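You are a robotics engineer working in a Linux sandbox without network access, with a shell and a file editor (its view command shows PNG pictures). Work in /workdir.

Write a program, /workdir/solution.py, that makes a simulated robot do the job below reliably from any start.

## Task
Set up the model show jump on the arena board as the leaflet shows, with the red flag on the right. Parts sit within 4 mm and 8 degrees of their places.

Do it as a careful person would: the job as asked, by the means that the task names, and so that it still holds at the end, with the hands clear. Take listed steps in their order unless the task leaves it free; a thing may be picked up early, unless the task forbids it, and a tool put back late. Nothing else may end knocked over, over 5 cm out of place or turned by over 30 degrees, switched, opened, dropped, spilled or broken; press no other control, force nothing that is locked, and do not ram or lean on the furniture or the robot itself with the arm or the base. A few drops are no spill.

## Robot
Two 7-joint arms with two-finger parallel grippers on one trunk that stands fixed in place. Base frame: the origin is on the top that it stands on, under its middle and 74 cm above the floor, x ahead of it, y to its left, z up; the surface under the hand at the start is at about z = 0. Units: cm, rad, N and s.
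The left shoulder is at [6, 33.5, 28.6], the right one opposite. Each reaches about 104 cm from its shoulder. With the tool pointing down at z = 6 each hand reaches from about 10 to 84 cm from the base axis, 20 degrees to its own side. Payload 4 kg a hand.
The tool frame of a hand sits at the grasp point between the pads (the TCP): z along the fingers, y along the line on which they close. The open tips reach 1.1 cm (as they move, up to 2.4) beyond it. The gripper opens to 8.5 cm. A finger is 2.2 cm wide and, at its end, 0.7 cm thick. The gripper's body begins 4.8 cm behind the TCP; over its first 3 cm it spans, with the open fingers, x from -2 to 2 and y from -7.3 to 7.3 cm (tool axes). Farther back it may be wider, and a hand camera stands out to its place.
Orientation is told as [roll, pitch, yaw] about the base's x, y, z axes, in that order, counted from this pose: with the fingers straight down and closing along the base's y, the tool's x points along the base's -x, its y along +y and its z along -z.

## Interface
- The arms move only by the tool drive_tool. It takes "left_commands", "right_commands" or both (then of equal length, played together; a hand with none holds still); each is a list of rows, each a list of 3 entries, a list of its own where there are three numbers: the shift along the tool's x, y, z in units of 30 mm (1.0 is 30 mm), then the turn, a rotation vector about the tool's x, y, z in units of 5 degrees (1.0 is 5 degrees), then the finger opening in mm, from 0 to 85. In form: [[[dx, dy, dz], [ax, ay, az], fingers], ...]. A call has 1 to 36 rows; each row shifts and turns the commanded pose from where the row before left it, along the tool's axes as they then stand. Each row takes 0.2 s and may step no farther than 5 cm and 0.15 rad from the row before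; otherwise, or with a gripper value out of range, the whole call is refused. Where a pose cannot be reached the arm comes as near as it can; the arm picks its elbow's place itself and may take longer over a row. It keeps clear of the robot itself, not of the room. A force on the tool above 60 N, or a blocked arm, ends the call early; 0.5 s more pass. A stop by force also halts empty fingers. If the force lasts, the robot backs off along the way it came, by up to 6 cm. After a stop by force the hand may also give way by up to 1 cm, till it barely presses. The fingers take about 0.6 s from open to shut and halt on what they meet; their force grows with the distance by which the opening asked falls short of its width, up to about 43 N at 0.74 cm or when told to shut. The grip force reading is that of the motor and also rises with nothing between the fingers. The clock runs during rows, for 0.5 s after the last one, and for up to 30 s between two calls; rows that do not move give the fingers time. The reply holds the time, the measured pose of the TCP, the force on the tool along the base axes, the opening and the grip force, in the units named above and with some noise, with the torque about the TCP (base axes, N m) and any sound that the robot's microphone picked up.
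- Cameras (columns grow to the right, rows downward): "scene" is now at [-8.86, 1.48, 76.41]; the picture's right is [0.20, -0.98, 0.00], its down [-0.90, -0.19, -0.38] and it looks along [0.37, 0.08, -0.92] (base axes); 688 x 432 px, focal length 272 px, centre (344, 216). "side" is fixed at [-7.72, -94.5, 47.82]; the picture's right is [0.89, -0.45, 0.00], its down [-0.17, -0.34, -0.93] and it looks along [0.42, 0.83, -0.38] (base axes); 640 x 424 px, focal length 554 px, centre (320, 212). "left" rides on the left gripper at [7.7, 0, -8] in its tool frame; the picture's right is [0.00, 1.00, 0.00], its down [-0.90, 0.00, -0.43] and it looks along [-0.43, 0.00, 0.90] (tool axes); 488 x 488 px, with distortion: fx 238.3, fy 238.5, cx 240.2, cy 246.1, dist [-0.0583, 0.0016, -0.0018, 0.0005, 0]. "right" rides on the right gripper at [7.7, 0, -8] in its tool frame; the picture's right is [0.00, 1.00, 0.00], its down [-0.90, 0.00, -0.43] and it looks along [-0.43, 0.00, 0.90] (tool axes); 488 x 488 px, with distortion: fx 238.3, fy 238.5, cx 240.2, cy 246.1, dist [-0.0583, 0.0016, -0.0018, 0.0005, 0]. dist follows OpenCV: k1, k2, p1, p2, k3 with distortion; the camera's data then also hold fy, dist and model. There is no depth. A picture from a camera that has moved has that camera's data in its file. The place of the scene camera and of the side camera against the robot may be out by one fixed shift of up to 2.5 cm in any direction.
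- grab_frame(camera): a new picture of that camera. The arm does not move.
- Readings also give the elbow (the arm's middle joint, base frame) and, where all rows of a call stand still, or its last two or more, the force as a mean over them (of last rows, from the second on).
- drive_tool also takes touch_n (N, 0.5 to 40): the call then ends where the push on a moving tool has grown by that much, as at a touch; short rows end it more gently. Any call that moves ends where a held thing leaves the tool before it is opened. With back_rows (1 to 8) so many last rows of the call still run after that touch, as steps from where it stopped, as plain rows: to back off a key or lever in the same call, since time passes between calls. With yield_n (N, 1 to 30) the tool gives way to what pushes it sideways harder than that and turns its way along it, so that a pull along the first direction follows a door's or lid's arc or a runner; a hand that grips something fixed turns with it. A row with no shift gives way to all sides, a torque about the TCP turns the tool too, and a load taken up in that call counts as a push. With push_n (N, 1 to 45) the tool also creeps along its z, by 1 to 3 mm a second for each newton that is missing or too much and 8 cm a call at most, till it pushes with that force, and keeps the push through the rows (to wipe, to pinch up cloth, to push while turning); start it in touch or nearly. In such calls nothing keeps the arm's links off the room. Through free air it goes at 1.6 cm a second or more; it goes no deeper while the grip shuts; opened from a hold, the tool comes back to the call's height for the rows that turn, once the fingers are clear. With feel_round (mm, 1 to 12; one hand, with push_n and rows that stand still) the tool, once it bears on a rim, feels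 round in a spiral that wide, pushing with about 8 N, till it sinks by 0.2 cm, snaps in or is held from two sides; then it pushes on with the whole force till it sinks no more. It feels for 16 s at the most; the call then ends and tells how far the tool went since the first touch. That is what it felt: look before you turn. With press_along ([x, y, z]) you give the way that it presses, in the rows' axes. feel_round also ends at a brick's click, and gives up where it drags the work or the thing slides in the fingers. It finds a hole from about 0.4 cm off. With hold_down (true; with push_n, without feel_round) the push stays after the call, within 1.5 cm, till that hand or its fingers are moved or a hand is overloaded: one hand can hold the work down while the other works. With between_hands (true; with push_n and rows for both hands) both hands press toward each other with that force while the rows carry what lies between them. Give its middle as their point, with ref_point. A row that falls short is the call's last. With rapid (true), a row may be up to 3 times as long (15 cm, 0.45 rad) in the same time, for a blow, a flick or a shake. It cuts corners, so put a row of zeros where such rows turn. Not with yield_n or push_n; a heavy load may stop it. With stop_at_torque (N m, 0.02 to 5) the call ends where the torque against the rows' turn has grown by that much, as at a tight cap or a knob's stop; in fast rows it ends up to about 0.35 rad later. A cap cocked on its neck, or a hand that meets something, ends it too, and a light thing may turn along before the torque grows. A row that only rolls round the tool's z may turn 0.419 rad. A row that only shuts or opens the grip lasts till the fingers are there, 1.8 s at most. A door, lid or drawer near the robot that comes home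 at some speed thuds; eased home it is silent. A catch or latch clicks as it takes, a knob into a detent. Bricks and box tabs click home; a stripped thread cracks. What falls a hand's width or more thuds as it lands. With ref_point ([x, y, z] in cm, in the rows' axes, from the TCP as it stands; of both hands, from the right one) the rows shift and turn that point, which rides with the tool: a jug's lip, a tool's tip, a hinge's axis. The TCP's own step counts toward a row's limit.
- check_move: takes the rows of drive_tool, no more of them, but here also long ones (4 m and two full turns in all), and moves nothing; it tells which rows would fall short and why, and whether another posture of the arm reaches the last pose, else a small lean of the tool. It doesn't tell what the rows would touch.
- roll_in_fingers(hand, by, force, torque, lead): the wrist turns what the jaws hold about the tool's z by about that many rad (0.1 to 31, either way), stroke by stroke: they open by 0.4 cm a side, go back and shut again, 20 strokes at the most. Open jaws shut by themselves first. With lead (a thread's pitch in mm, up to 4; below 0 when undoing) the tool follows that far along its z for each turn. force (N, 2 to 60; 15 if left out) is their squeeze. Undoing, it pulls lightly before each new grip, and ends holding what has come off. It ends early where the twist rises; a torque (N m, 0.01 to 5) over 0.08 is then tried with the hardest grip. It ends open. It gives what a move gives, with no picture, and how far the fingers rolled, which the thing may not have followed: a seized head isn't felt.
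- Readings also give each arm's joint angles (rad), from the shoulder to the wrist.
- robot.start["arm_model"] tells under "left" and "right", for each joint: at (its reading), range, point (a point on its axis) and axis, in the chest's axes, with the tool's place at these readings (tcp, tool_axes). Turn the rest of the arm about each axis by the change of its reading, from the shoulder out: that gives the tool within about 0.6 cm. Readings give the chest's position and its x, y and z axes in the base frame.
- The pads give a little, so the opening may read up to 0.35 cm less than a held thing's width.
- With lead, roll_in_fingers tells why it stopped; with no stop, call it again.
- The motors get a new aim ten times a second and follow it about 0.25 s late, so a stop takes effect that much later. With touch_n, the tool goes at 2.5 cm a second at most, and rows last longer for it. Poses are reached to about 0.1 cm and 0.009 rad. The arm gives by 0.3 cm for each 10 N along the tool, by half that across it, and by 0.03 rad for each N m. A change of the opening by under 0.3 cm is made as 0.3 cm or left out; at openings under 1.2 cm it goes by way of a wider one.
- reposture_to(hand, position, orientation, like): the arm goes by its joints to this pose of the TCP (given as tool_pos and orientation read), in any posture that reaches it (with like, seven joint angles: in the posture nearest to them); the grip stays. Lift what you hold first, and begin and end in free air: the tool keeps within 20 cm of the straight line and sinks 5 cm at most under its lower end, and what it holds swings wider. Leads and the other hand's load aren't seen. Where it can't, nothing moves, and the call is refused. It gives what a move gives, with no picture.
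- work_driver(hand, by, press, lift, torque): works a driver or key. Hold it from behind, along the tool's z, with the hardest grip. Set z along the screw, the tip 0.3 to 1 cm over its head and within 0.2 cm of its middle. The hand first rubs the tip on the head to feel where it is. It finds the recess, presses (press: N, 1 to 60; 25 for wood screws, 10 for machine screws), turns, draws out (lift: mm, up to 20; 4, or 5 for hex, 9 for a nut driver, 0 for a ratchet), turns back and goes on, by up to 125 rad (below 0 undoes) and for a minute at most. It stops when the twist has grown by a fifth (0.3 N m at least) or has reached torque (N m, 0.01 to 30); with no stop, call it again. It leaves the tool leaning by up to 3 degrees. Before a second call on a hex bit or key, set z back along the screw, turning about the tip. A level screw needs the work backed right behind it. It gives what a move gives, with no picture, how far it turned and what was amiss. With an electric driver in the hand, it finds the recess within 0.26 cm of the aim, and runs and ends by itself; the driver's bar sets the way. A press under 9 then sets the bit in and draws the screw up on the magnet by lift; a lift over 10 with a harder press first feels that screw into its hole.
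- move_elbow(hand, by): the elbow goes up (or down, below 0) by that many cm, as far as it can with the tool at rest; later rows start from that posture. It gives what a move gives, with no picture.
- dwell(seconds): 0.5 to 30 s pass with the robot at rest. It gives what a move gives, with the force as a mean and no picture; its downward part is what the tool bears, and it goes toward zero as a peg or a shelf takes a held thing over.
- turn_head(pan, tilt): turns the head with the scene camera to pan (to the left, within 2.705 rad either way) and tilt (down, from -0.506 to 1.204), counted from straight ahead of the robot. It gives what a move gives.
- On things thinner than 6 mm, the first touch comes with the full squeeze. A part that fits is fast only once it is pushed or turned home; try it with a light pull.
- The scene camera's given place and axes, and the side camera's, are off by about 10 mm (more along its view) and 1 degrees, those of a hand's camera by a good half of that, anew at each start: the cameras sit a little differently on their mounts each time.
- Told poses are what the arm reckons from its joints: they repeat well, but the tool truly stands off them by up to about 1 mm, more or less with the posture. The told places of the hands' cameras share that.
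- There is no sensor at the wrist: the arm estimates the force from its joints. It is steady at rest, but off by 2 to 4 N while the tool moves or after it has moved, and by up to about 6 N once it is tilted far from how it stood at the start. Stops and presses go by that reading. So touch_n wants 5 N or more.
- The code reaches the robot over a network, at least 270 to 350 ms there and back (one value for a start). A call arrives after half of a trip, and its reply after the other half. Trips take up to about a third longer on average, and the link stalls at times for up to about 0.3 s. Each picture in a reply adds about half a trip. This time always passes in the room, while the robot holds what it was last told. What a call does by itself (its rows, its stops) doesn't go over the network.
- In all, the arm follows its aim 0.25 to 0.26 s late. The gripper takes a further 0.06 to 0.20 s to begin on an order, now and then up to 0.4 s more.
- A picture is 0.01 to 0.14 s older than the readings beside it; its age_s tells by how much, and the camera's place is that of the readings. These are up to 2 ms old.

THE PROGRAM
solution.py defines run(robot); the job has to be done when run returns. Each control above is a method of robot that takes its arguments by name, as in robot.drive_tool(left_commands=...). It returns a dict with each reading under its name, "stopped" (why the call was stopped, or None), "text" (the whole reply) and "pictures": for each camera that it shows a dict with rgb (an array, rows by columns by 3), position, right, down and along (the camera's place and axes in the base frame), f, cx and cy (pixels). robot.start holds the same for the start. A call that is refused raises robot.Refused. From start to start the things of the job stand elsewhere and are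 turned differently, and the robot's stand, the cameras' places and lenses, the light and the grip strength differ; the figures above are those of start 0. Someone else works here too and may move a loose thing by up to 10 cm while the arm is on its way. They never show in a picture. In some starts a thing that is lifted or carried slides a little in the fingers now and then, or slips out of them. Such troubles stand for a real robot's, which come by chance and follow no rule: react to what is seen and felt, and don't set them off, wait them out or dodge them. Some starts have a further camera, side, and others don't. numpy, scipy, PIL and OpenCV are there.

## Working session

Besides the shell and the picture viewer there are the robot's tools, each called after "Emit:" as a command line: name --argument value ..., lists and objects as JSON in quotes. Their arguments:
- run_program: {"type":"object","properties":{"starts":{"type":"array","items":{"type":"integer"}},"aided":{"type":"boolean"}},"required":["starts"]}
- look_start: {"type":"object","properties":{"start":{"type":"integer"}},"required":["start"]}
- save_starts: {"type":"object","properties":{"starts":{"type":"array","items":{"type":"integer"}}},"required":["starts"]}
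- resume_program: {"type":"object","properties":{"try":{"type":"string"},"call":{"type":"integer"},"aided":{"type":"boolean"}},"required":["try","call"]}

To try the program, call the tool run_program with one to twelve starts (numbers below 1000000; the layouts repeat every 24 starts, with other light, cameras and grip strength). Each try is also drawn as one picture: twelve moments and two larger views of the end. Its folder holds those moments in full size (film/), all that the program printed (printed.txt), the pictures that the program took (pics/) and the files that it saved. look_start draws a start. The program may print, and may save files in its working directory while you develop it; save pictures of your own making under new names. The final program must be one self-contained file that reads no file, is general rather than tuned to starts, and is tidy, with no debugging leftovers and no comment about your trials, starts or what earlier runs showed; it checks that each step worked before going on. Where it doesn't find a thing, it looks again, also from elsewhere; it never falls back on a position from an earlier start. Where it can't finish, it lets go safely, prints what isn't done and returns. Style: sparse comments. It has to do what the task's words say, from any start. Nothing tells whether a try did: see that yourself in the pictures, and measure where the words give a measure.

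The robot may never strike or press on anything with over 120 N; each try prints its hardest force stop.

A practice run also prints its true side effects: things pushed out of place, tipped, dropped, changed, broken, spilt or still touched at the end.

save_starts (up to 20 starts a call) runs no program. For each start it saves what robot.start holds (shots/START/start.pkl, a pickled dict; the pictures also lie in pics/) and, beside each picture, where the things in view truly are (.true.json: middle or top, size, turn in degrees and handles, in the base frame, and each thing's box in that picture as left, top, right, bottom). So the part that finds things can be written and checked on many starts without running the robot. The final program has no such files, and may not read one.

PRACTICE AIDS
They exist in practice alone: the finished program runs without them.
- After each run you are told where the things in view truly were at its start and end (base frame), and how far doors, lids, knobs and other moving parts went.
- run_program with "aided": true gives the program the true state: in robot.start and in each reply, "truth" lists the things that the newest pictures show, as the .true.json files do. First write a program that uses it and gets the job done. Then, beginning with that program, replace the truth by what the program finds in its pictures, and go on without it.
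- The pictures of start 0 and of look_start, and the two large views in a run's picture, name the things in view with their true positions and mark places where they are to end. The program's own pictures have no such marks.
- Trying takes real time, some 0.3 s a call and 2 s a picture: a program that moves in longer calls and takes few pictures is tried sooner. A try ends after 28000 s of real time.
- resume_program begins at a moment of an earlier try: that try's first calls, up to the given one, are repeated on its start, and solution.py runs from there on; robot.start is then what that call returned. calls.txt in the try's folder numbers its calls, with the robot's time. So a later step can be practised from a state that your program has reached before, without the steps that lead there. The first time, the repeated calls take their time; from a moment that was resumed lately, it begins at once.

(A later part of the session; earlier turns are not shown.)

```bash
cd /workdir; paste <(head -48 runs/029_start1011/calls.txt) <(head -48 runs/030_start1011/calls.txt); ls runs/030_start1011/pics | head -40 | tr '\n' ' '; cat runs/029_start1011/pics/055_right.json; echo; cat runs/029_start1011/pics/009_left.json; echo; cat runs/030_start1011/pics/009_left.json
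```

```text
1 0.2 s grab_frame	1 0.2 s grab_frame
2 10.7 s drive_tool	2 10.8 s drive_tool
3 12.5 s drive_tool	3 12.4 s drive_tool
4 15.7 s reposture_to	4 15.6 s reposture_to
5 18.8 s reposture_to	5 18.6 s reposture_to
6 20.6 s reposture_to	6 20.3 s reposture_to
7 21.0 s grab_frame	7 20.8 s grab_frame
8 30.1 s drive_tool	8 29.8 s drive_tool
9 32.0 s drive_tool	9 31.7 s drive_tool
10 32.4 s grab_frame	10 32.0 s grab_frame
11 39.7 s drive_tool	11 39.4 s drive_tool
12 40.0 s grab_frame	12 39.6 s grab_frame
13 44.3 s drive_tool	13 43.8 s drive_tool
14 44.6 s grab_frame	14 44.1 s grab_frame
15 51.5 s drive_tool	15 50.8 s drive_tool
16 54.2 s reposture_to	16 53.5 s reposture_to
17 57.1 s reposture_to	17 56.2 s reposture_to
18 59.7 s reposture_to	18 58.9 s reposture_to
19 62.3 s reposture_to	19 61.5 s reposture_to
20 64.4 s reposture_to	20 63.7 s reposture_to
21 64.8 s grab_frame	21 64.0 s grab_frame
22 69.3 s drive_tool	22 68.6 s drive_tool
23 69.7 s grab_frame	23 68.9 s grab_frame
24 73.3 s drive_tool	24 72.6 s drive_tool
25 73.7 s grab_frame	25 73.0 s grab_frame
26 77.4 s drive_tool	26 76.8 s drive_tool
27 77.8 s grab_frame	27 77.1 s grab_frame
28 87.1 s drive_tool	28 86.4 s drive_tool
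29 88.4 s drive_tool	29 87.6 s drive_tool
30 88.7 s grab_frame	30 87.9 s grab_frame
31 114.8 s reposture_to	31 116.1 s drive_tool
32 116.9 s reposture_to	32 116.5 s grab_frame
33 119.1 s reposture_to	33 119.6 s drive_tool
34 121.2 s reposture_to	34 124.2 s drive_tool
35 123.4 s reposture_to	35 125.9 s drive_tool
36 126.0 s reposture_to	36 126.3 s grab_frame
37 129.1 s reposture_to	37 129.0 s drive_tool
38 130.8 s reposture_to	38 133.2 s drive_tool
39 132.4 s reposture_to	39 133.6 s grab_frame
40 133.5 s drive_tool	40 136.3 s drive_tool
41 133.8 s grab_frame	41 136.6 s grab_frame
	42 141.6 s drive_tool
	43 141.9 s grab_frame
	44 143.6 s drive_tool
	45 145.3 s drive_tool
	46 147.5 s drive_tool
	47 147.8 s grab_frame
	48 151.7 s drive_tool
000_left.json 000_left.png 000_right.json 000_right.png 000_scene.json 000_scene.png 000_side.json 000_side.png 001_scene.json 001_scene.png 009_left.json 009_left.png 013_left.json 013_left.png 016_left.json 016_left.png 018_left.json 018_left.png 028_right.json 028_right.png 031_right.json 031_right.png 033_right.json 033_right.png 036_right.json 036_right.png 040_scene.json 040_scene.png 043_left.json 043_left.png 048_left.json 048_left.png 052_left.json 052_left.png 054_left.json 054_left.png 057_left.json 057_left.png 061_left.json 061_left.png {"position": [-25.96, -11.7, 31.99], "right": [-0.8307, 0.5568, -0.0049], "down": [0.2703, 0.4107, 0.8708], "along": [0.4868, 0.7219, -0.4917], "f": 238.3, "cx": 240.2, "cy": 246.1, "fy": 238.5, "dist": [-0.0583, 0.0016, -0.0018, 0.0005, 0], "model": "radial", "age_s": 0.021}
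{"position": [5.8, 18.34, 31.92], "right": [0.2043, 0.9789, 0.0045], "down": [0.8835, -0.1863, 0.4299], "along": [0.4217, -0.0839, -0.9028], "f": 238.3, "cx": 240.2, "cy": 246.1, "fy": 238.5, "dist": [-0.0583, 0.0016, -0.0018, 0.0005, 0], "model": "radial", "age_s": 0.05}
{"position": [5.86, 18.46, 31.93], "right": [0.2069, 0.9783, 0.0], "down": [0.8837, -0.1869, 0.4291], "along": [0.4198, -0.0887, -0.9033], "f": 238.3, "cx": 240.2, "cy": 246.1, "fy": 238.5, "dist": [-0.0583, 0.0016, -0.0018, 0.0005, 0], "model": "radial", "age_s": 0.036}
```

```bash
cd /workdir && head -75 runs/030_start1011/log.txt | cut -c1-260
```

```text
1/0s PIC 0 scene _run_code><module>>survey
1/0s find_board [26.4  14.1   1.03] y-11.9 t0.5 (0.7s)
2/11s     drive r park>travel 36 [  7.41 -61.53  48.1 ] y-72.4 t1.2 err [-0.05 -0.03 -0.09] 0.27 w 8.51 F [1.0, 0.2, -0.2] q [-0.8 -0.1  0.6  1.4  0.1  1.8  0.2]  
3/12s     drive r park>travel 4 [  1.43 -58.64  49.9 ] y-100.1 t0.2 err [-0.05 -0.02 -0.1 ] 0.18 w 8.51 F [1.8, 0.8, -0.3] q [-0.9 -0.1  0.7  1.3  0.1  1.9 -0.1]  
4/16s     repos l travel>reposture 0 [26.42 17.2  26.08] y168.6 t17.5 err [ 0.02 -0.02  0.05] 0.26 w 8.51 F [-0.5, -0.1, 1.8] q [ 0.   0.2 -1.   1.9  0.3  1.4  2.2]  
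5/19s     repos l travel>reposture 0 [16.57 17.05 24.4 ] y167.9 t8.8 err [ 0.03 -0.03  0.01] 0.24 w 8.51 F [-0.1, 0.3, 1.9] q [ 0.8 -0.1 -0.3  2.2  0.1  1.2  2.2]  
6/20s     repos l travel>reposture 0 [13.37 16.85 24.01] y168.1 t0.1 err [0.05 0.02 0.01] 0.20 w 8.51 F [0.2, -1.3, 2.2] q [ 1.1 -0.2 -0.   2.3 -0.   1.1  2.2]  
7/20s PIC 1 left persist>calibrate>look_from
7/20s find_board [26.35 13.6  -0.99] y-12.5 t0.4 (0.7s)
8/30s     drive l look_from>travel 36 [29.89 17.71 24.17] y62.8 t0.1 err [-0.04  0.06 -0.04] 0.39 w 8.51 F [-1.2, -0.8, 1.2] q [ 0.5  0.  -0.1  2.1  0.   1.1 -1.7]  
9/32s     drive l look_from>travel 5 [32.4  18.91 23.96] y97.9 t0.0 err [ 0.01  0.02 -0.04] 0.17 w 8.51 F [-0.2, -0.1, 0.4] q [ 0.4  0.1 -0.   2.   0.   1.  -2.2]  
10/32s PIC 2 left persist>calibrate>look_from
10/32s find_board [25.65 14.11 -0.87] y-12.3 t0.3 (0.7s)
11/39s     drive l look_from>travel 28 [18.23  9.36 24.07] y-102.0 t0.1 err [-0.01  0.03  0.07] 0.29 w 8.51 F [0.1, 1.1, 0.9] q [ 0.7 -0.  -0.4  2.1  0.   1.1  0.7]  
12/39s PIC 3 left persist>calibrate>look_from
12/39s find_board [27.18 14.33 -0.85] y-12.5 t0.7 (0.7s)
13/44s     drive l look_from>travel 12 [39.08 10.43 23.95] y-22.1 t0.1 err [ 0.02  0.16 -0.05] 0.22 w 8.51 F [-0.8, -0.6, 1.0] q [ 0.6  0.3 -0.   1.7  0.   1.1 -0.2]  
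14/44s PIC 4 left persist>calibrate>look_from
14/44s find_board [26.87 14.97 -0.74] y-12.5 t0.3 (0.8s)
14/44s fit_mount (array([ 0.422,  0.31 , -0.906]), array([-0.001,  0.53 ,  0.515]), '[26.4  14.35  0.  ] y-12.7 t0.0') (0.3s)
15/51s     drive l park>travel 22 [ 1.42 58.58 50.04] y100.1 t0.2 err [-0.07 -0.01  0.04] 0.22 w 8.51 F [0.4, -0.3, 1.5] q [-0.6 -0.2  0.9  1.3  0.2  1.9 -0.2]  
16/54s     repos r travel>reposture 0 [ 21.72 -59.8   45.69] y-96.2 t1.3 err [ 0.07 -0.01 -0.05] 0.30 w 8.51 F [0.5, 0.1, 0.2] q [-0.5 -0.   0.5  1.4  0.   1.8 -0.7]  
17/56s     repos r travel>reposture 0 [ 39.06 -46.33  40.67] y-93.6 t1.6 err [-0.01  0.05  0.01] 0.23 w 8.51 F [0.0, -0.5, -1.3] q [ 0.   0.1  0.4  1.5 -0.   1.6 -1.2]  
18/59s     repos r travel>reposture 0 [ 44.45 -23.32  34.81] y-90.9 t1.6 err [-0.01  0.05 -0.02] 0.27 w 8.51 F [1.3, 0.1, -0.3] q [ 0.6  0.2  0.5  1.5 -0.1  1.4 -1.8]  
19/62s     repos r travel>reposture 0 [33.99 -0.71 28.42] y-89.4 t0.7 err [-0.02  0.01 -0.03] 0.02 w 8.51 F [1.2, 0.5, -0.2] q [ 1.2  0.3  0.4  1.6 -0.1  1.3 -2.3]  
20/64s     repos r travel>reposture 0 [19.71  9.04 23.93] y-89.0 t0.3 err [ 0.   -0.04 -0.07] 0.37 w 8.51 F [1.1, 0.8, 0.0] q [ 1.5  0.4  0.4  1.6 -0.1  1.2 -2.7]  
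21/64s PIC 5 right persist>calibrate>look_from
21/64s find_board [26.86 14.79 -0.58] y-12.5 t0.1 (0.7s)
22/69s     drive r look_from>travel 14 [40.06 12.88 24.04] y0.6 t0.0 err [0.02 0.01 0.04] 0.13 w 8.51 F [0.3, -0.2, -0.1] q [ 0.9  0.7  0.   1.1 -0.   1.4 -0.9]  
23/69s PIC 6 right persist>calibrate>look_from
23/69s find_board [25.99 14.73 -0.56] y-12.4 t0.2 (0.8s)
24/73s     drive r look_from>travel 9 [22.84 21.89 24.08] y61.3 t0.3 err [-0.01  0.03  0.08] 0.31 w 8.51 F [1.4, 0.7, -0.2] q [ 1.2  0.7 -0.2  1.1  0.2  1.4 -0.3]  
25/73s PIC 7 right persist>calibrate>look_from
25/73s find_board [25.8  14.16 -0.5 ] y-12.4 t0.3 (0.7s)
26/77s     drive r look_from>travel 10 [29.72 18.72 23.91] y120.5 t0.2 err [-0.05  0.04 -0.09] 0.17 w 8.51 F [0.4, 0.1, 0.5] q [ 0.9  0.7 -0.5  1.1  0.3  1.4  0.8]  
27/77s PIC 8 right persist>calibrate>look_from
27/77s find_board [26.24 13.7  -0.53] y-12.4 t0.3 (0.7s)
27/77s fit_mount (array([ 0.587, -0.163, -0.671]), array([ 0.009, -0.224,  0.068]), '[26.43 14.31  0.  ] y-12.6 t0.0') (0.3s)
28/86s     drive r park>travel 36 [  5.28 -60.91  49.01] y-88.8 t0.9 err [ 0.01  0.05 -0.19] 0.31 w 8.51 F [1.3, -0.1, 0.0] q [-0.8 -0.1  0.7  1.3  0.1  1.9 -0. ]  
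29/88s     drive r park>travel 2 [  1.48 -58.6   49.93] y-99.9 t0.1 err [ 0.    0.02 -0.07] 0.15 w 8.51 F [0.6, -0.8, -0.7] q [-0.9 -0.1  0.7  1.3  0.1  1.9 -0.1]  
30/88s PIC 9 scene _run_code><module>>survey
30/88s find_board [26.4  14.1   1.02] y-11.9 t0.5 (0.9s)
30/88s fit_mount (array([-0.586, -0.402,  0.921]), array([-0.561,  0.263,  0.639]), '[26.43 14.31  0.  ] y-12.6 t0.0') (0.1s)
30/88s observe ('lack', ['planter', 'short standard', 'tall standard', 'cup', 'red flag', 'white flag'], [('short standard', '[37.09 46.09  0.49] y-89.2 t0.0', 0.43, 1.0), ('red pole', '[24.19 48.31  1.79] y99.2 t0.0', 0.35, 0.78), ('wall', '[ 26.45 -18.47   0
30/88s observe ('lack', ['planter', 'tall standard', 'cup', 'white flag'], [('wall', '[ 26.52 -18.82   0.  ] y-70.2 t0.0', 0.71, 1.0), ('short standard', '[36.64 34.79  0.5 ] y179.1 t0.0', 0.18, 1.0), ('planter', '[39.42 -5.74  0.  ] y-4.1 t0.0', 0.34, 1.0), (
30/88s observe ('lack', ['planter', 'tall standard', 'cup', 'white flag'], [('cup', '[18.43 -6.76  0.  ] y120.0 t0.0', 0.17, 0.48), ('planter', '[39.47 -5.55  0.  ] y-4.6 t0.0', 0.25, 1.0), ('cup', '[27.67 -5.65  0.  ] y138.9 t0.0', 0.19, 0.86)]) (1.1s)
30/88s observe ('lack', ['planter', 'short standard', 'tall standard', 'cup', 'white flag'], [('short standard', '[37.09 46.09  0.49] y-89.2 t0.0', 0.43, 'DOUBT'), ('wall', '[ 26.48 -18.62   0.  ] y-70.8 t0.0', 0.42, 1.0), ('planter', '[39.41 -5.62  0.  ] y-4.
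30/88s observe ('lack', ['planter', 'short standard', 'tall standard', 'cup', 'white flag'], [('short standard', '[37.09 46.09  0.49] y-89.2 t0.0', 0.43, 'DOUBT'), ('cup', '[18.52 -6.81  0.  ] y119.2 t0.0', 0.17, 1.0), ('planter', '[39.52 -5.57  0.  ] y-4.4 t0
30/88s observe ('lack', ['planter', 'short standard', 'tall standard', 'cup'], [('short standard', '[37.09 46.09  0.49] y-89.2 t0.0', 0.43, 'DOUBT'), ('wall', '[ 26.62 -18.69   0.  ] y-69.8 t0.1', 0.41, 1.0), ('planter', '[39.48 -5.65  0.  ] y-4.7 t0.1', 0.22,
30/88s observe ('lack', ['planter', 'short standard', 'tall standard', 'cup'], [('short standard', '[37.09 46.09  0.49] y-89.2 t0.0', 0.43, 'DOUBT'), ('short standard', '[36.64 34.74  0.53] y177.7 t0.1', 0.23, 1.0)]) (2.1s)
30/88s observe ('lack', ['planter', 'short standard', 'tall standard', 'cup'], [('short standard', '[37.09 46.09  0.49] y-89.2 t0.0', 0.43, 'DOUBT'), ('short standard', '[36.63 34.8   0.55] y178.3 t0.1', 0.17, 1.0), ('tall standard', '[36.87 40.42  0.54] y178.
30/88s observe ('lack', [], [('tall standard', '[37.46 51.76  0.49] y91.6 t0.0', 1.29, 1.0), ('short standard', '[37.26 46.15  0.5 ] y-1.7 t0.0', 1.26, 1.0), ('planter', '[ 38.77 -34.68   0.  ] y158.0 t0.0', 1.25, 1.0), ('cup', '[ 13.11 -26.5    0.  ] y118.1 t
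30/88s choose ('wall', '[ 26.62 -18.69   0.  ] y-69.8 t0.1', 'left', 'w', 2.2, '[ 26.62 -18.69   4.9 ] y-69.8 t0.1', 'the wall', 'cost 1.2') (0.4s)
31/116s     drive l approach>travel 35 [ 26.49 -18.68  13.39] y-69.6 t0.3 err [-0.14  0.01 -0.01] 0.40 w 5.06 F [0.5, 0.2, 1.8] q [ 1.   0.8 -0.3  1.3  0.3  1.1 -0.2]  
32/116s PIC 10 left _run_code><module>>approach
32/116s observe ('lack', [], [('wall', '[ 26.62 -18.58   0.  ] y-70.0 t0.1', 0.11, 1.0), ('planter', '[39.57 -5.36  0.  ] y-4.5 t0.1', 0.24, 1.0), ('cup', '[27.76 -5.57  0.  ] y138.7 t0.0', 0.29, 1.0), ('cup', '[ 13.15 -26.45   0.  ] y118.5 t0.0', 0.17, 0.97)]
32/116s choose ('wall', '[ 26.62 -18.58   0.  ] y-70.0 t0.1', 'left', 'w', 2.2, '[ 26.62 -18.58   4.9 ] y-70.0 t0.1', 'the wall', 'cost -0.2') (0.2s)
33/120s     drive l <module>>take 3 [ 26.58 -18.55  13.36] y-70.1 t0.2 err [-0.05  0.03 -0.04] 0.24 w 3.71 F [-0.1, -0.8, 1.0] q [ 1.   0.8 -0.3  1.3  0.3  1.1 -0.2]  
34/124s     drive l take>move 19 [ 26.56 -18.57   4.75] y-70.0 t0.2 err [-0.06  0.01 -0.15] 0.18 w 3.71 F [-0.4, 0.4, 1.6] q [ 1.   0.9 -0.3  1.4  0.3  0.9 -0.2]  
35/126s     drive l take>set_fingers 3 [ 26.57 -18.56   4.78] y-70.0 t0.3 err [-0.03  0.02 -0.07] 0.34 w 2.21 F [0.4, -0.3, 1.8] q [ 1.   0.9 -0.3  1.4  0.3  0.9 -0.2]  
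36/126s PIC 11 left <module>>take>study
36/126s grip fit 0.68 moved [-0.04  0.05  0.02] [ 0.  -0.1  0.1]
36/126s likeness 196 (0.0s)
37/129s     drive l <module>>take 8 [ 26.51 -18.51  10.84] y-70.0 t0.2 err [-0.09  0.06  0.01] 0.13 w 2.21 F [0.1, -1.5, -0.5] q [ 1.   0.8 -0.3  1.4  0.3  1.  -0.2]  
38/133s     drive l bring>travel 16 [26.42 14.37  9.49] y-12.6 t0.1 err [-0.02  0.01 -0.11] 0.32 w 2.21 F [-0.8, -1.3, 1.6] q [ 0.7  0.3 -0.1  2.3  0.1  0.5 -0.6]  
39/133s PIC 12 left <module>>fit_in>sight_slot
39/133s see_load ('score 0.51', 'moved', [0.22, -0.01, 0.14], [-0.0, 1.9, 0.1]) (0.5s)
39/133s see_board [26.45 14.28 -0.06] y-12.7 t0.0 (0.1s)
39/133s sight_slot ('[26.4  14.33  6.19] y-12.5 t1.6', 'off', [0.16, -0.0, 3.31]) (0.6s)
40/136s     drive l fit_in>poise 5 [26.45 14.3   7.57] y-12.7 t1.8 err [ 0.05 -0.03 -0.02] 0.25 w 2.21 F [0.8, 0.0, 1.3] q [ 0.7  0.4 -0.1  2.3  0.   0.4 -0.6]  
41/136s PIC 13 left fit_in>poise>sight_slot
41/136s see_load ('score 0.59', 'moved', [-0.07, 0.01, 0.02], [0.0, -0.5, -0.1]) (0.5s)
41/136s see_board [26.45 14.28 -0.07] y-12.7 t0.0 (0.1s)
41/136s sight_slot ('[26.43 14.33  6.19] y-12.6 t1.1', 'off', [-0.03, -0.02, 1.38]) (0.6s)
42/142s     drive l fit_in>lower 17 [26.34 14.36  6.03] y-12.4 t0.5 err [-0.05  0.01  0.48] 0.51 w 2.21 F [-0.7, -0.4, 0.6] q [ 0.7  0.4 -0.1  2.4  0.1  0.3 -0.6] TOUCH 
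```

```bash
cd /workdir && for s in 1021 1026; do echo == $s; grep -B4 -A1 "see_board None" runs/030_start$s/log.txt | cut -c1-200; done; grep -c "see_board None" runs/02[1-8]_*/log.txt | grep -v ":0"
```

```text
== 1021
96/251s     drive r <module>>take 9 [ 47.05 -65.42   8.86] y163.1 t11.8 err [-0.03  0.   -0.01] 0.15 w 6.01 F [2.5, -2.2, -1.3] q [-0.6  0.6  0.2  1.8 -0.4  0.6 -2.4]  
97/259s     drive r bring>travel 35 [ 27.07 -28.11   7.63] y9.8 t11.9 err [ 0.01  0.05 -0.07] 0.27 w 6.01 F [0.0, -0.4, -0.7] q [-0.3  0.5 -0.7  2.3  0.5  0.7 -0.6]  
98/259s PIC 31 right <module>>fit_in>sight_slot
98/259s see_load ('score 0.56', 'moved', [0.08, -0.03, 0.05], [0.0, -0.1, -0.0]) (0.3s)
98/259s see_board None (0.1s)
98/259s Trying again: the board wasn't where it had been.
--
240/619s sight_slot ('[ 33.17 -34.7   10.6 ] y9.7 t0.7', 'off', [0.05, -0.03, 5.51]) (0.4s)
241/626s     drive r fit_in>lower 30 [ 33.19 -34.64  10.46] y9.7 t0.3 err [0.01 0.03 0.43] 0.19 w 4.28 F [1.4, -0.5, 1.0] q [ 0.   0.3  0.1  2.4 -0.1  0.5  0.3] TOUCH 
242/626s PIC 79 right <module>>fit_in>sight_slot
242/626s see_load ('score 0.00', 'moved', [0.0, 0.0, 0.0], [0.0, 0.0, 0.0]) (0.0s)
242/626s see_board None (0.0s)
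242/626s Trying again: the board wasn't where it had been.
== 1026
83/241s standing_off above 0.53 beside 0.09 (0.0s)
84/244s     drive r fit_in>poise 4 [23.84 16.79  5.25] y88.7 t0.2 err [-0.   -0.06 -0.03] 0.35 w 6.01 F [0.4, -0.7, 1.7] q [ 1.2  0.8  0.   1.5 -0.   0.8  0.3]  
85/244s PIC 23 right fit_in>poise>sight_slot
85/244s see_load ('score 0.73', 'moved', [0.04, -0.03, -0.03], [-0.1, 0.1, 0.1]) (0.3s)
85/244s see_board None (0.1s)
85/244s Trying again: the board wasn't where it had been.
--
103/294s sight_slot ('[23.77 16.8   3.9 ] y88.7 t0.1', 'off', [-0.09, -0.06, 3.4]) (0.4s)
104/297s     drive r fit_in>poise 5 [23.77 16.8   5.19] y89.0 t0.3 err [ 0.   -0.   -0.11] 0.39 w 6.01 F [-0.1, -0.5, 1.8] q [ 1.2  0.8  0.   1.5 -0.   0.8  0.3]  
105/297s PIC 30 right fit_in>poise>sight_slot
105/297s see_load ('score 0.60', 'moved', [0.01, 0.04, 0.01], [-0.1, -0.1, 0.0]) (0.3s)
105/297s see_board None (0.1s)
105/297s Trying again: the board wasn't where it had been.
--
132/365s sight_slot ('[23.78 16.93  3.8 ] y88.7 t0.5', 'off', [-0.08, -0.14, 3.39]) (0.4s)
133/368s     drive r fit_in>poise 5 [23.83 16.92  5.12] y88.7 t0.6 err [ 0.05 -0.01 -0.08] 0.15 w 6.01 F [1.4, -0.3, 2.6] q [ 1.2  0.8 -0.   1.5  0.   0.8  0.3]  
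134/368s PIC 39 right fit_in>poise>sight_slot
134/368s see_load ('score 0.75', 'moved', [0.0, -0.06, 0.05], [-0.0, 0.1, 0.0]) (0.3s)
134/368s see_board None (0.1s)
134/368s Trying again: the board wasn't where it had been.
--
157/430s standing_off above 0.42 beside 0.08 (0.0s)
158/433s     drive r fit_in>poise 5 [23.85 16.94  5.25] y88.6 t0.4 err [-0.02  0.07 -0.02] 0.30 w 6.01 F [-0.4, 0.5, 2.8] q [ 1.2  0.8 -0.   1.5  0.   0.8  0.3]  
159/433s PIC 48 right fit_in>poise>sight_slot
159/433s see_load ('score 0.68', 'moved', [-0.01, 0.01, -0.02], [0.0, -0.1, 0.0]) (0.3s)
159/433s see_board None (0.1s)
159/433s Trying again: the board wasn't where it had been.
--
179/484s sight_slot ('[23.81 16.95  3.82] y88.6 t0.4', 'off', [0.04, -0.03, 1.29]) (0.4s)
180/488s     drive r fit_in>lower 16 [23.72 16.95  4.33] y88.6 t0.2 err [-0.05 -0.03  1.06] 0.22 w 6.01 F [0.5, -1.1, 1.7] q [ 1.1  0.8 -0.1  1.5  0.1  0.8  0.2] TOUCH 
181/488s PIC 56 right <module>>fit_in>sight_slot
181/488s see_load ('score 0.71', 'moved', [0.0, 0.01, 0.02], [-0.0, 0.1, 0.0]) (0.2s)
181/488s see_board None (0.1s)
181/488s Trying again: the board wasn't where it had been.
runs/024_start68/log.txt:1
runs/028_start103/log.txt:1
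runs/028_start96/log.txt:1
```

```bash
cd /workdir && cat src/30_fit.py; sed -n 1,157p src/40_kinds.py
```

```text
# ---------------------------------------------------------------- pictures and edge fitting

def nudge(x):
    return pose(x[:3], spin(x[3:6]))


class View:
    """A picture with its camera: told is the pose as given, T the pose as calibrated."""

    def __init__(self, picture, mount=np.eye(4)):
        axes = np.column_stack([picture[key] for key in ('right', 'down', 'along')])
        self.told = pose(picture['position'], Rotation.from_matrix(axes).as_matrix())
        self.T = self.told @ mount
        self.f = np.array([picture['f'], picture.get('fy', picture['f'])], float)
        self.centre = np.array([picture['cx'], picture['cy']], float)
        self.dist = np.array(picture.get('dist', np.zeros(5)), float)
        self.rgb = np.ascontiguousarray(picture['rgb'][..., :3], dtype=np.float32)
        self.size = np.array(self.rgb.shape[1::-1])
        self.tone = cv2.GaussianBlur(self.rgb, (0, 0), 0.6)
        self.robot = None

    @property
    def eye(self):
        return self.T[:3, 3]

    def pixels(self, p):
        """Pixels of points given in the camera's frame."""
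        k1, k2, p1, p2, k3 = self.dist
        depth = np.maximum(p[..., 2], 0.1 * np.hypot(p[..., 0], p[..., 1]) + 1e-3)
        x, y = p[..., 0] / depth, p[..., 1] / depth
        r = np.minimum(x * x + y * y, 3.0)
        scale = 1 + r * (k1 + r * (k2 + r * k3))
        return np.stack([x * scale + 2 * p1 * x * y + p2 * (r + 2 * x * x),
                         y * scale + p1 * (r + 2 * y * y) + 2 * p2 * x * y], -1) * self.f + self.centre

    def project(self, points):
        return self.pixels(place(inv(self.T), points))

    def inside(self, uv, border=2):
        return ((uv > border) & (uv < self.size - 1 - border)).all(-1)

    def rays(self, uv):
        K = np.array([[self.f[0], 0, self.centre[0]], [0, self.f[1], self.centre[1]], [0, 0, 1]])
        xy = cv2.undistortPoints(np.reshape(uv, (-1, 1, 2)).astype(float), K, self.dist)[:, 0]
        return np.column_stack([xy, np.ones(len(xy))]) @ self.T[:3, :3].T

    def on_level(self, uv, z):
        """Where the sight lines of pixels meet the level z."""
        way = self.rays(uv)
        return self.eye + way * (z - self.eye[2]) / np.minimum(way[:, 2:], -1e-3)

    def sample(self, image, uv):
        uv = np.asarray(uv, np.float32)
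        grid = uv.reshape(len(uv), -1, 2)
        out = cv2.remap(image, grid[..., 0], grid[..., 1], cv2.INTER_LINEAR, borderMode=cv2.BORDER_REPLICATE)
        return out.reshape(uv.shape[:-1] + image.shape[2:])

    def contrast(self):
        """The tone's slope at each pixel, as the entries xx, xy and yy of a tensor whose trace nears 1 on edges."""
        dx, dy = (cv2.Sobel(self.tone, cv2.CV_32F, *order) / 8 for order in ((1, 0), (0, 1)))
        J = np.dstack([(a * b).sum(2) for a, b in ((dx, dx), (dx, dy), (dy, dy))])
        return J / (J[..., :1] + J[..., 2:] + 0.3 * (self.tone.mean(2, keepdims=True) + 15))


def outline(x, y, z):
    """The four sides of a level rectangle."""
    c = box(x, y, (z, z)).corners()[0, [0, 2, 6, 4]]
    return np.stack([c, np.roll(c, -1, 0)], 1)


def box_lines(solid):
    pairs = [(i, i + k) for i in range(8) for k in (1, 2, 4) if not i & k]
    return solid.corners()[:, pairs].reshape(-1, 2, 3)


class Shape:
    """What a thing looks like: its solid, points on its creases and paint lines, and round rods."""

    def __init__(self, solid, step, creased=None, lines=(), rods=()):
        self.solid, self.step, self.rods = solid, step, rods
        p, t = self.spread(box_lines(solid if creased is None else creased))
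        side = unit(np.cross(t, np.where(np.abs(t[:, 2:]) > 0.9, X, Z)))
        other = np.cross(t, side)
        filled = sum(solid.holds(p + 0.02 * (a * side + b * other)).astype(int)
                     for a in (1, -1) for b in (1, -1))
        p, t = p[filled % 2 == 1], t[filled % 2 == 1]
        if len(lines):
            p, t = (np.vstack(both) for both in zip((p, t), self.spread(np.array(lines, float))))
        self.points, self.tangents = p, t

    def spread(self, lines):
        p, t = [np.zeros((0, 3))], [np.zeros((0, 3))]
        for a, b in lines:
            length = np.linalg.norm(b - a)
            n = max(1, int(length / self.step))
            p.append(a + np.outer((np.arange(n) + 1) / (n + 1), b - a))
            t.append(np.tile((b - a) / length, (n, 1)))
        return np.vstack(p), np.vstack(t)

    def edges(self, eye):
        """Edge points and their directions that show from an eye in the thing's own frame."""
        lines = []
        for a, b, radius in self.rods:
            a, b = np.array(a, float), np.array(b, float)
            side = radius * unit(np.cross(b - a, eye - a))
            lines += [(a + side, b + side), (a - side, b - side)]
        p, t = self.spread(lines)
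        p, t = np.vstack([self.points, p]), np.vstack([self.tangents, t])
        shows = ~self.solid.hides(eye, p)
        return p[shows], t[shows]


class Edges:
    """Points on edges with their directions, on a solid that may hide them."""

    def __init__(self, solid, points, tangents):
        self.solid, self.points, self.tangents = solid, points, tangents

    def edges(self, eye):
        shows = ~self.solid.hides(eye, self.points)
        return self.points[shows], self.tangents[shows]


def thinned(shares):
    """An even choice of entries, each with its share."""
    return np.arange(len(shares)) * 0.618 % 1 < shares


def shown_edges(view, shape, M, blocks):
    """Edge points of a shape at M in the camera's frame, with their pixels and normals."""
    p, t = shape.edges(inv(M)[:3, 3])
    seen = place(M, p)
    uv = view.pixels(seen)
    along = view.pixels(place(M, p + 0.05 * t)) - uv
    keep = view.inside(uv, 4) & (seen[:, 2] > 2)
    keep &= np.linalg.norm(along, axis=1) * seen[:, 2] > 0.01 * view.f[0]
    if blocks is not None and keep.any():
        keep[keep] = ~blocks.hides(np.zeros(3), seen[keep])
    return p[keep], uv[keep], unit(along[keep])[:, ::-1] * [1, -1]


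def edges_across(view, uv, normal, reach):
    """How far along each pixel's normal the picture's edge lies, within about reach pixels, and its strength."""
    if not len(uv):
        return np.zeros(0), np.zeros(0)
    along = normal[:, ::-1] * [1, -1]
    steps = np.arange(-2 * np.ceil(reach) - 4, 2 * np.ceil(reach) + 5) / 2
    line = uv[:, None] + steps[:, None] * normal[:, None]
    profile = sum(view.sample(view.tone, line + k * along[:, None]) for k in (-1.2, 0, 1.2)) / 3
    slope = np.linalg.norm(profile[:, 2:] - profile[:, :-2], axis=2)
    slope *= 10 / np.sqrt(profile.mean((1, 2)) + 15)[:, None]
    before, here, after, steps = slope[:, :-2], slope[:, 1:-1], slope[:, 2:], steps[2:-2]
    merit = np.sqrt(here) * ((here >= before) & (here > after)) * np.exp(-(steps / reach) ** 2)
    rows, best = np.arange(len(uv)), merit.argmax(1)
    a, b, c = before[rows, best], here[rows, best], after[rows, best]
    off = steps[best] + np.clip(0.25 * (a - c) / np.minimum(a - 2 * b + c, -1e-6), -0.5, 0.5)
    return off, np.where(merit[rows, best] > 0, b, 0)


def match_edges(view, shape, M, blocks, reach):
    """The picture's edge across each of a shape's edge points; weak or crowded ones weigh less."""
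    p, uv, normal = shown_edges(view, shape, M, blocks)
    off, strength = edges_across(view, uv, normal, reach)
    weight = np.clip((strength - 4) / 14, 0, 1)
    if reach < 3:
        d = uv[None] - uv[:, None]
        across, along = (np.abs((d * way[:, None]).sum(2)) for way in (normal, normal[:, ::-1] * [1, -1]))
        crowd = (along < 4) & (across > 0.3) & (across < 2.8) & (np.abs(normal @ normal.T) > 0.9)
        weight = weight * np.where(crowd.any(1) & isinstance(shape, Shape), 0.15, 1)
    return SimpleNamespace(p=p, uv=uv + off[:, None] * normal, normal=normal, weight=weight, off=off, strength=strength)


def sweep(view, shape, T, blocks, pivot, shifts, axis, most):
    """T after the shift and the turn, in a pivot's frame, that lay most of a shape's edges on the picture's."""
    points, _, normal = shown_edges(view, shape, inv(view.T) @ T, blocks.at(inv(view.T)))
    if not len(points):
        return T
    points, contrast = place(inv(pivot) @ T, points), view.contrast()
    products = np.column_stack([normal[:, 0] ** 2, 2 * normal.prod(1), normal[:, 1] ** 2])
    step = 0.12 / max(np.linalg.norm(np.cross(points, axis), axis=1).max(), 3)
    options = []
    for turn in step * np.arange(-int(most / step), int(most / step) + 1):
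        uv = view.pixels(place(inv(view.T) @ pivot, shifts[:, None] + points @ spin(axis * turn).T).astype('f'))
        far = np.linalg.norm(shifts, axis=1) + 5 * abs(turn)
        merits = (view.sample(contrast, uv) * products).sum(2).mean(1) - 0.03 * far - 0.04 * np.minimum(far / 0.3, 1)
        options.append((merits.max(), pose(shifts[merits.argmax()], spin(axis * turn))))
    return pivot @ max(options, key=lambda option: option[0])[1] @ inv(pivot) @ T


def fit_edges(sights, poses, sigma, reaches):
    """Fits parameters x, with spread sigma about 0, so that the shapes' edges meet the pictures'.

    Each sight is (view, shape, blocking solid or None); poses(x) gives each one's pose in its camera.
    """
    sigma = np.asarray(sigma, float)
    sights = [(v, s, None if b is None else b.at(inv(v.T))) for v, s, b in sights]
    x, H = np.zeros(len(sigma)), np.eye(len(sigma))
    for reach in reaches:
        found = [match_edges(v, s, M, b, reach) for (v, s, b), M in zip(sights, poses(x * sigma))]
        weight = np.concatenate([m.weight for m in found])

        def miss(x):
            return np.concatenate([((v.pixels(place(M, m.p)) - m.uv) * m.normal).sum(1)
                                   for (v, _, _), M, m in zip(sights, poses(x * sigma), found)])

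        r = miss(x)
        J = np.column_stack([(miss(x + 1e-4 * e) - r) / 1e-4 for e in np.eye(len(x))])
        step = np.zeros(len(x))
        for _ in range(5):
            w = weight / (1 + ((r + J @ step) / (0.3 * reach)) ** 2) ** 2 / max(1, reach / 2)
            H = J.T @ (w[:, None] * J) + np.eye(len(x))
            step = -np.linalg.solve(H, J.T @ (w * r) + x)
        x += step
    hits = [(np.abs(m.off) < 0.9) * np.clip((m.strength - 4) / 6, 0, 1) for m in found]
    return SimpleNamespace(x=x * sigma, spread=np.sqrt(np.diag(np.linalg.inv(H))) * sigma, found=found,
                           count=[len(h) for h in hits], score=[h.sum() / max(len(h), 8) for h in hits])


# ---------------------------------------------------------------- the things of the job

BOARD_TOP, SOCKET_FLOOR, RECESS_FLOOR, RACK_FLOOR, CRADLE_FLOOR = 1.8, 0.6, 1.3, 0.5, 1.2
SOCKET_X, SOCKET_Y, PLANTER_X, PLANTER_Y = 13.5, {'short': 0.0, 'tall': 6.2}, 5.0, -5.5
SHOULDER, POST_TOP = {'short': 7.5, 'tall': 10.5}, {'short': 12.2, 'tall': 16.2}
POLE_ON_CUP, FLAG_DEPTH = 0.9, 1.4
COLOURS = ('red', 'green', 'blue', 'white', 'black', 'board', 'bench', 'wood', 'other')
QUARTERS = [flat(0, 0, 0, k * np.pi / 2) for k in range(4)]
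UPRIGHT, OVERTURNED = [np.eye(3)], [spin(X * np.pi)]
ON_PENNANT = [spin(Y * rad(68))]
ON_FACE, ON_END = ([spin(axis * s * np.pi / 2) for s in (1, -1)] for axis in (X, Y))


def grip(at, across, width, depth, cost=0.0):
    """Pads on both sides of a point; the tips pass it by depth."""
    return SimpleNamespace(at=np.array(at, float), across=across, width=width, depth=depth, cost=cost)


class Kind:
    """A sort of thing. Marks are coloured patches to spot it by; alike are the turns that leave it the same."""

    def __init__(self, name, shape, coats, step, marks=(), rests=UPRIGHT, grips=(), alike=QUARTERS[:1],
                 levels=(), bulk=None, hollows=()):
        self.name, self.shape, self.coats, self.marks, self.hollows = name, shape, coats, marks, hollows
        self.rests, self.grips, self.alike, self.levels = rests, grips, alike, list(levels)
        self.solid = shape.solid if bulk is None else bulk
        self.corners = self.solid.corners().reshape(-1, 3)
        self.middle = (self.corners.min(0) + self.corners.max(0)) / 2
        self.foot = self.corners[self.corners[:, 2] < self.corners[:, 2].min() + 0.01]
        self.radius = np.linalg.norm(self.corners - self.middle, axis=1).max()
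        self.long = np.ptp(self.corners, axis=0).argmax()
        self.paint(coats[0][1], step)

    def paint(self, body, step):
        """Points on the first coat's surface with their outward areas and colours; later coats cover earlier."""
        points, areas = [], []
        for c, R, h in zip(body.c, body.R, body.h):
            counts = np.ceil(2 * h / step).astype(int)
            for axis, side in itertools.product(range(3), (1, -1)):
                spans = [[side] if k == axis else (2 * np.arange(n) + 1) / n - 1 for k, n in enumerate(counts)]
                face = np.array(list(itertools.product(*spans))) * h @ R.T + c
                points.append(face)
                areas.append(np.tile(side * R[:, axis] * 4 * h.prod() / h[axis] / len(face), (len(face), 1)))
        points, areas = np.vstack(points), np.vstack(areas)
        bare = ~body.holds(points + 0.02 * unit(areas))
        if len(self.rests) == 1 and not self.grips:
            bare &= unit(areas)[:, 2] > 0.3
        self.points, self.areas = points[bare].astype('f'), areas[bare].astype('f')
        self.colours = self.colour_of(self.points)

    def colour_of(self, points):
        colours = np.full(len(points), COLOURS.index(self.coats[0][0]))
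        for colour, solid in self.coats[1:]:
            colours[solid.grown(0.01).holds(points)] = COLOURS.index(colour)
        return colours

    def nearest_rest(self, T):
        return max((R @ S[:3, :3] for R in self.rests for S in self.alike), key=lambda R: R[2] @ T[2, :3])

    def resting(self, R, level):
        """Its pose when turned by R and lying on a level, with its middle over the origin."""
        return pose(np.append(-(R @ self.middle)[:2], level - (self.corners @ R[2]).min()), R)


def make_board():
    sockets = [(s * SOCKET_X, y, 0) for s in (1, -1) for y in SOCKET_Y.values()]
    lines = [outline(33, 18, BOARD_TOP), outline(18.16, 2.36, BOARD_TOP)]
    lines += [outline(2.09, 2.09, BOARD_TOP) + at for at in sockets]
    lines += [outline(6.16, 2.36, BOARD_TOP) + (s * PLANTER_X, PLANTER_Y, 0) for s in (1, -1)]
    solid = box(33, 18, (0, BOARD_TOP))
    return Kind('board', Shape(solid, 0.45, box(1, 1, (0.5, 1)), np.vstack(lines)),
                [('bench', box(39, 24, (0, BOARD_TOP))), ('board', solid)], 3.0)


def make_leaflet():
    upright = pose(R=spin(X * rad(60)))
    sheet = box(42.3, (0, 30.3), (-0.3, 0)).at(upright)
    shape = Shape(sheet, 1.0, box(1, 1, 0.1).at(pose(sheet.c[0], sheet.R[0])), place(upright, outline(42.3, (0, 30.3), 0)))
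    return Kind('leaflet', shape, [('white', sheet)], 10.0, bulk=sheet + box(42.3, (0, 17), (0, 0.5)))


def make_wall():
    solid = box(18, 2.2, (0, 5))
    grips = [grip((x, 0, 3.4), Y, 2.2, 0.9, 0.12 * abs(x)) for x in (0, 3, -3, 6, -6)]
    grips += [grip((x, 0, 2.5), Z, 5.0, 0.8, 1 + 0.1 * abs(x)) for x in (0, 4, -4, 7, -7)]
    shape = Shape(solid, 0.4, lines=outline(18, 2.2, 4.8))
    return Kind('wall', shape, [('red', solid), ('white', box(19, 3, (4.7, 6)))], 0.75,
                [('white', (0, 0, 5)), ('red', (0, 0, 2.5))], UPRIGHT + ON_FACE[:1] + ON_END[:1] + OVERTURNED,
                grips, QUARTERS[::2])


def make_planter():
    solid = box(6.04, 2.22, (0, 2.1))
    grips = [grip((0, 0, 1.3), X, 6.0, 0.5)] + [grip((x, 0, 1.3), Y, 2.2, 0.5, 0.3 + 0.5 * abs(x)) for x in (0, 2, -2)]
    return Kind('planter', Shape(solid, 0.25), [('green', solid), ('other', box(5.6, 1.8, (1.9, 3.1)))], 0.6,
                [('green', (0, 0, 1.3))], UPRIGHT + ON_FACE[:1] + ON_END[:1] + OVERTURNED,
                grips, QUARTERS[::2], bulk=solid + box(5.6, 1.8, (2, 3.1)))


def make_standard(size, colour):
    shoulder, top = SHOULDER[size], POST_TOP[size]
    solid = box(2, 2, (0, shoulder - 0.03)) + box(1.4, 1.4, (shoulder - 0.5, top - 0.2))
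    panel = np.array([(1, -0.55, 2.35), (1, 0.55, 2.35), (1, 0.55, shoulder - 1.03), (1, -0.55, shoulder - 1.03)])
    lines = np.vstack([place(T, np.stack([panel, np.roll(panel, -1, 0)], 1)) for T in QUARTERS])
    panels = join([box(2.1, 1.1, (2.35, shoulder - 1)).at(T) for T in QUARTERS[:2]])
    shown = box(2, 2, (1.2, shoulder)) + box(1.4, 1.4, (shoulder - 0.5, top - 0.1))
    grips = [grip((0, 0, top - 1.9), axis, 1.4, 1.1) for axis in (X, Y)]
    grips += [grip((0, 0, z), axis, 2.0, 0.7, cost) for axis in (X, Y) for z, cost in ((shoulder - 1.6, 1.0), (1.5, 2.5))]
    return Kind(size + ' standard', Shape(solid, 0.25, lines=lines), [('white', shown), (colour, panels)], 0.66,
                [(colour, (0, 0, shoulder / 2 + 0.7))], UPRIGHT + ON_FACE[:1], grips, QUARTERS, [RACK_FLOOR],
                bulk=solid + box(1.2, 1.2, (top - 1, top)))


def make_cup():
    sleeve = [box((0.775, 1.09), 2.18, (0, 1.6)).at(T) for T in QUARTERS]
    cradle = [box((1, 3.2), (s * 0.7, s * 0.93), (0, 1.35)) for s in (1, -1)] + [box((1, 3.2), 1.86, (0, 0.3))]
    bulk = box(2.18, 2.18, (0, 1.6)) + box((1, 3.2), 1.86, (0, 1.35))
    return Kind('cup', Shape(join(sleeve + cradle), 0.2), [('black', bulk)], 0.45, [('black', (1.0, 0, 0.8))],
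                UPRIGHT + ON_FACE + ON_END + OVERTURNED,
                [grip((1.055, 0, 0.8), X, 4.29, 0.55), grip((0, 0, 0.8), Y, 2.18, 0.55, 0.2), grip((0, 0, 0.8), Z, 1.6, 0.55, 2)],
                bulk=bulk, hollows=[box(1.7, 1.7, (0.02, 1.58)), box((1, 3.18), 1.5, (0.2, 1.33))])


def make_pole(colour):
    core = box(24.5, 0.84, 0.84)
    rings = [[(x, 0.6 * np.cos(a), 0.6 * np.sin(a)), (x, 0.6 * np.cos(a + 0.4), 0.6 * np.sin(a + 0.4))]
             for x in np.arange(8) * 3.5 - 12.25 for a in np.arange(0, 6.2, 0.4)]
    stripes = join([box(3.5, 2, 2).at(flat(x, 0)) for x in (-7, 0, 7)])
    round_ = drum(0.56, 24.5).at(pose(R=ON_END[0]))
    shape = Shape(round_, 0.4, box(1, 0.1, 0.1), rings, [((-12.25, 0, 0), (12.25, 0, 0), 0.6)])
    grips = [grip((x, 0, 0), Y, 1.2, 0.75, 0.3 * abs(x)) for x in (0, 2.5, -2.5, 5, -5, 8, -8, 11.3, -11.3)]
    return Kind(colour + ' pole', shape, [(colour, core), ('white', stripes)], 0.7,
                [(colour, (3.5, 0, 0)), (colour, (10.5, 0, 0))], UPRIGHT, grips, QUARTERS[::2], [CRADLE_FLOOR],
                bulk=box(24.5, 1.2, 1.2))


def make_flag(colour):
    cap = box(2.08, 2.08, (0, 1.69))
    hems = np.array([[(0.2, 0, 5.98), (3.0, 0, 4.88)], [(0.2, 0, 3.85), (3.0, 0, 4.88)]])
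    cloth = [box((0, x), 0.18, (3.78 + 0.37 * x, 6.06 - 0.39 * x)) for x in (0.6, 1.2, 1.8, 2.4)]
    cloth += [beam(*(hem - inward * Z), 0.26, 0.19) for hem, inward in zip(hems, (0.14, -0.14))]
    solid = join([cap, box(0.28, 0.28, (1, 6))] + cloth)
    shape = Shape(solid, 0.2, cap, np.vstack([hems + 0.1 * Y, hems - 0.1 * Y]), [((0, 0, 1.7), (0, 0, 3.8), 0.19)])
    bulk = join([cap, box(0.4, 0.4, (1, 6)), box((0, 1.5), 0.2, (3.7, 6)), box((1.5, 3), 0.2, (4.3, 5.5))])
    return Kind(colour + ' flag', shape, [(colour, solid)], 0.55, [(colour, (0.2, 0, 1.8))], UPRIGHT + ON_FACE + ON_END[1:] + ON_PENNANT,
                [grip((0, 0, 0.9), Y, 2.09, 0.6), grip((0, 0, 0.9), X, 2.09, 0.6, 0.5)], bulk=bulk)


BOARD, LEAFLET = make_board(), make_leaflet()
WALL, PLANTER, CUP = make_wall(), make_planter(), make_cup()
STANDARD = {'short': make_standard('short', 'red'), 'tall': make_standard('tall', 'blue')}
POLE = {'short': make_pole('red'), 'tall': make_pole('blue')}
FLAG = {1: make_flag('red'), -1: make_flag('white')}
KIT = {WALL: 1, PLANTER: 2, STANDARD['short']: 2, STANDARD['tall']: 2, CUP: 4,
       POLE['short']: 1, POLE['tall']: 1, FLAG[1]: 1, FLAG[-1]: 1}
```

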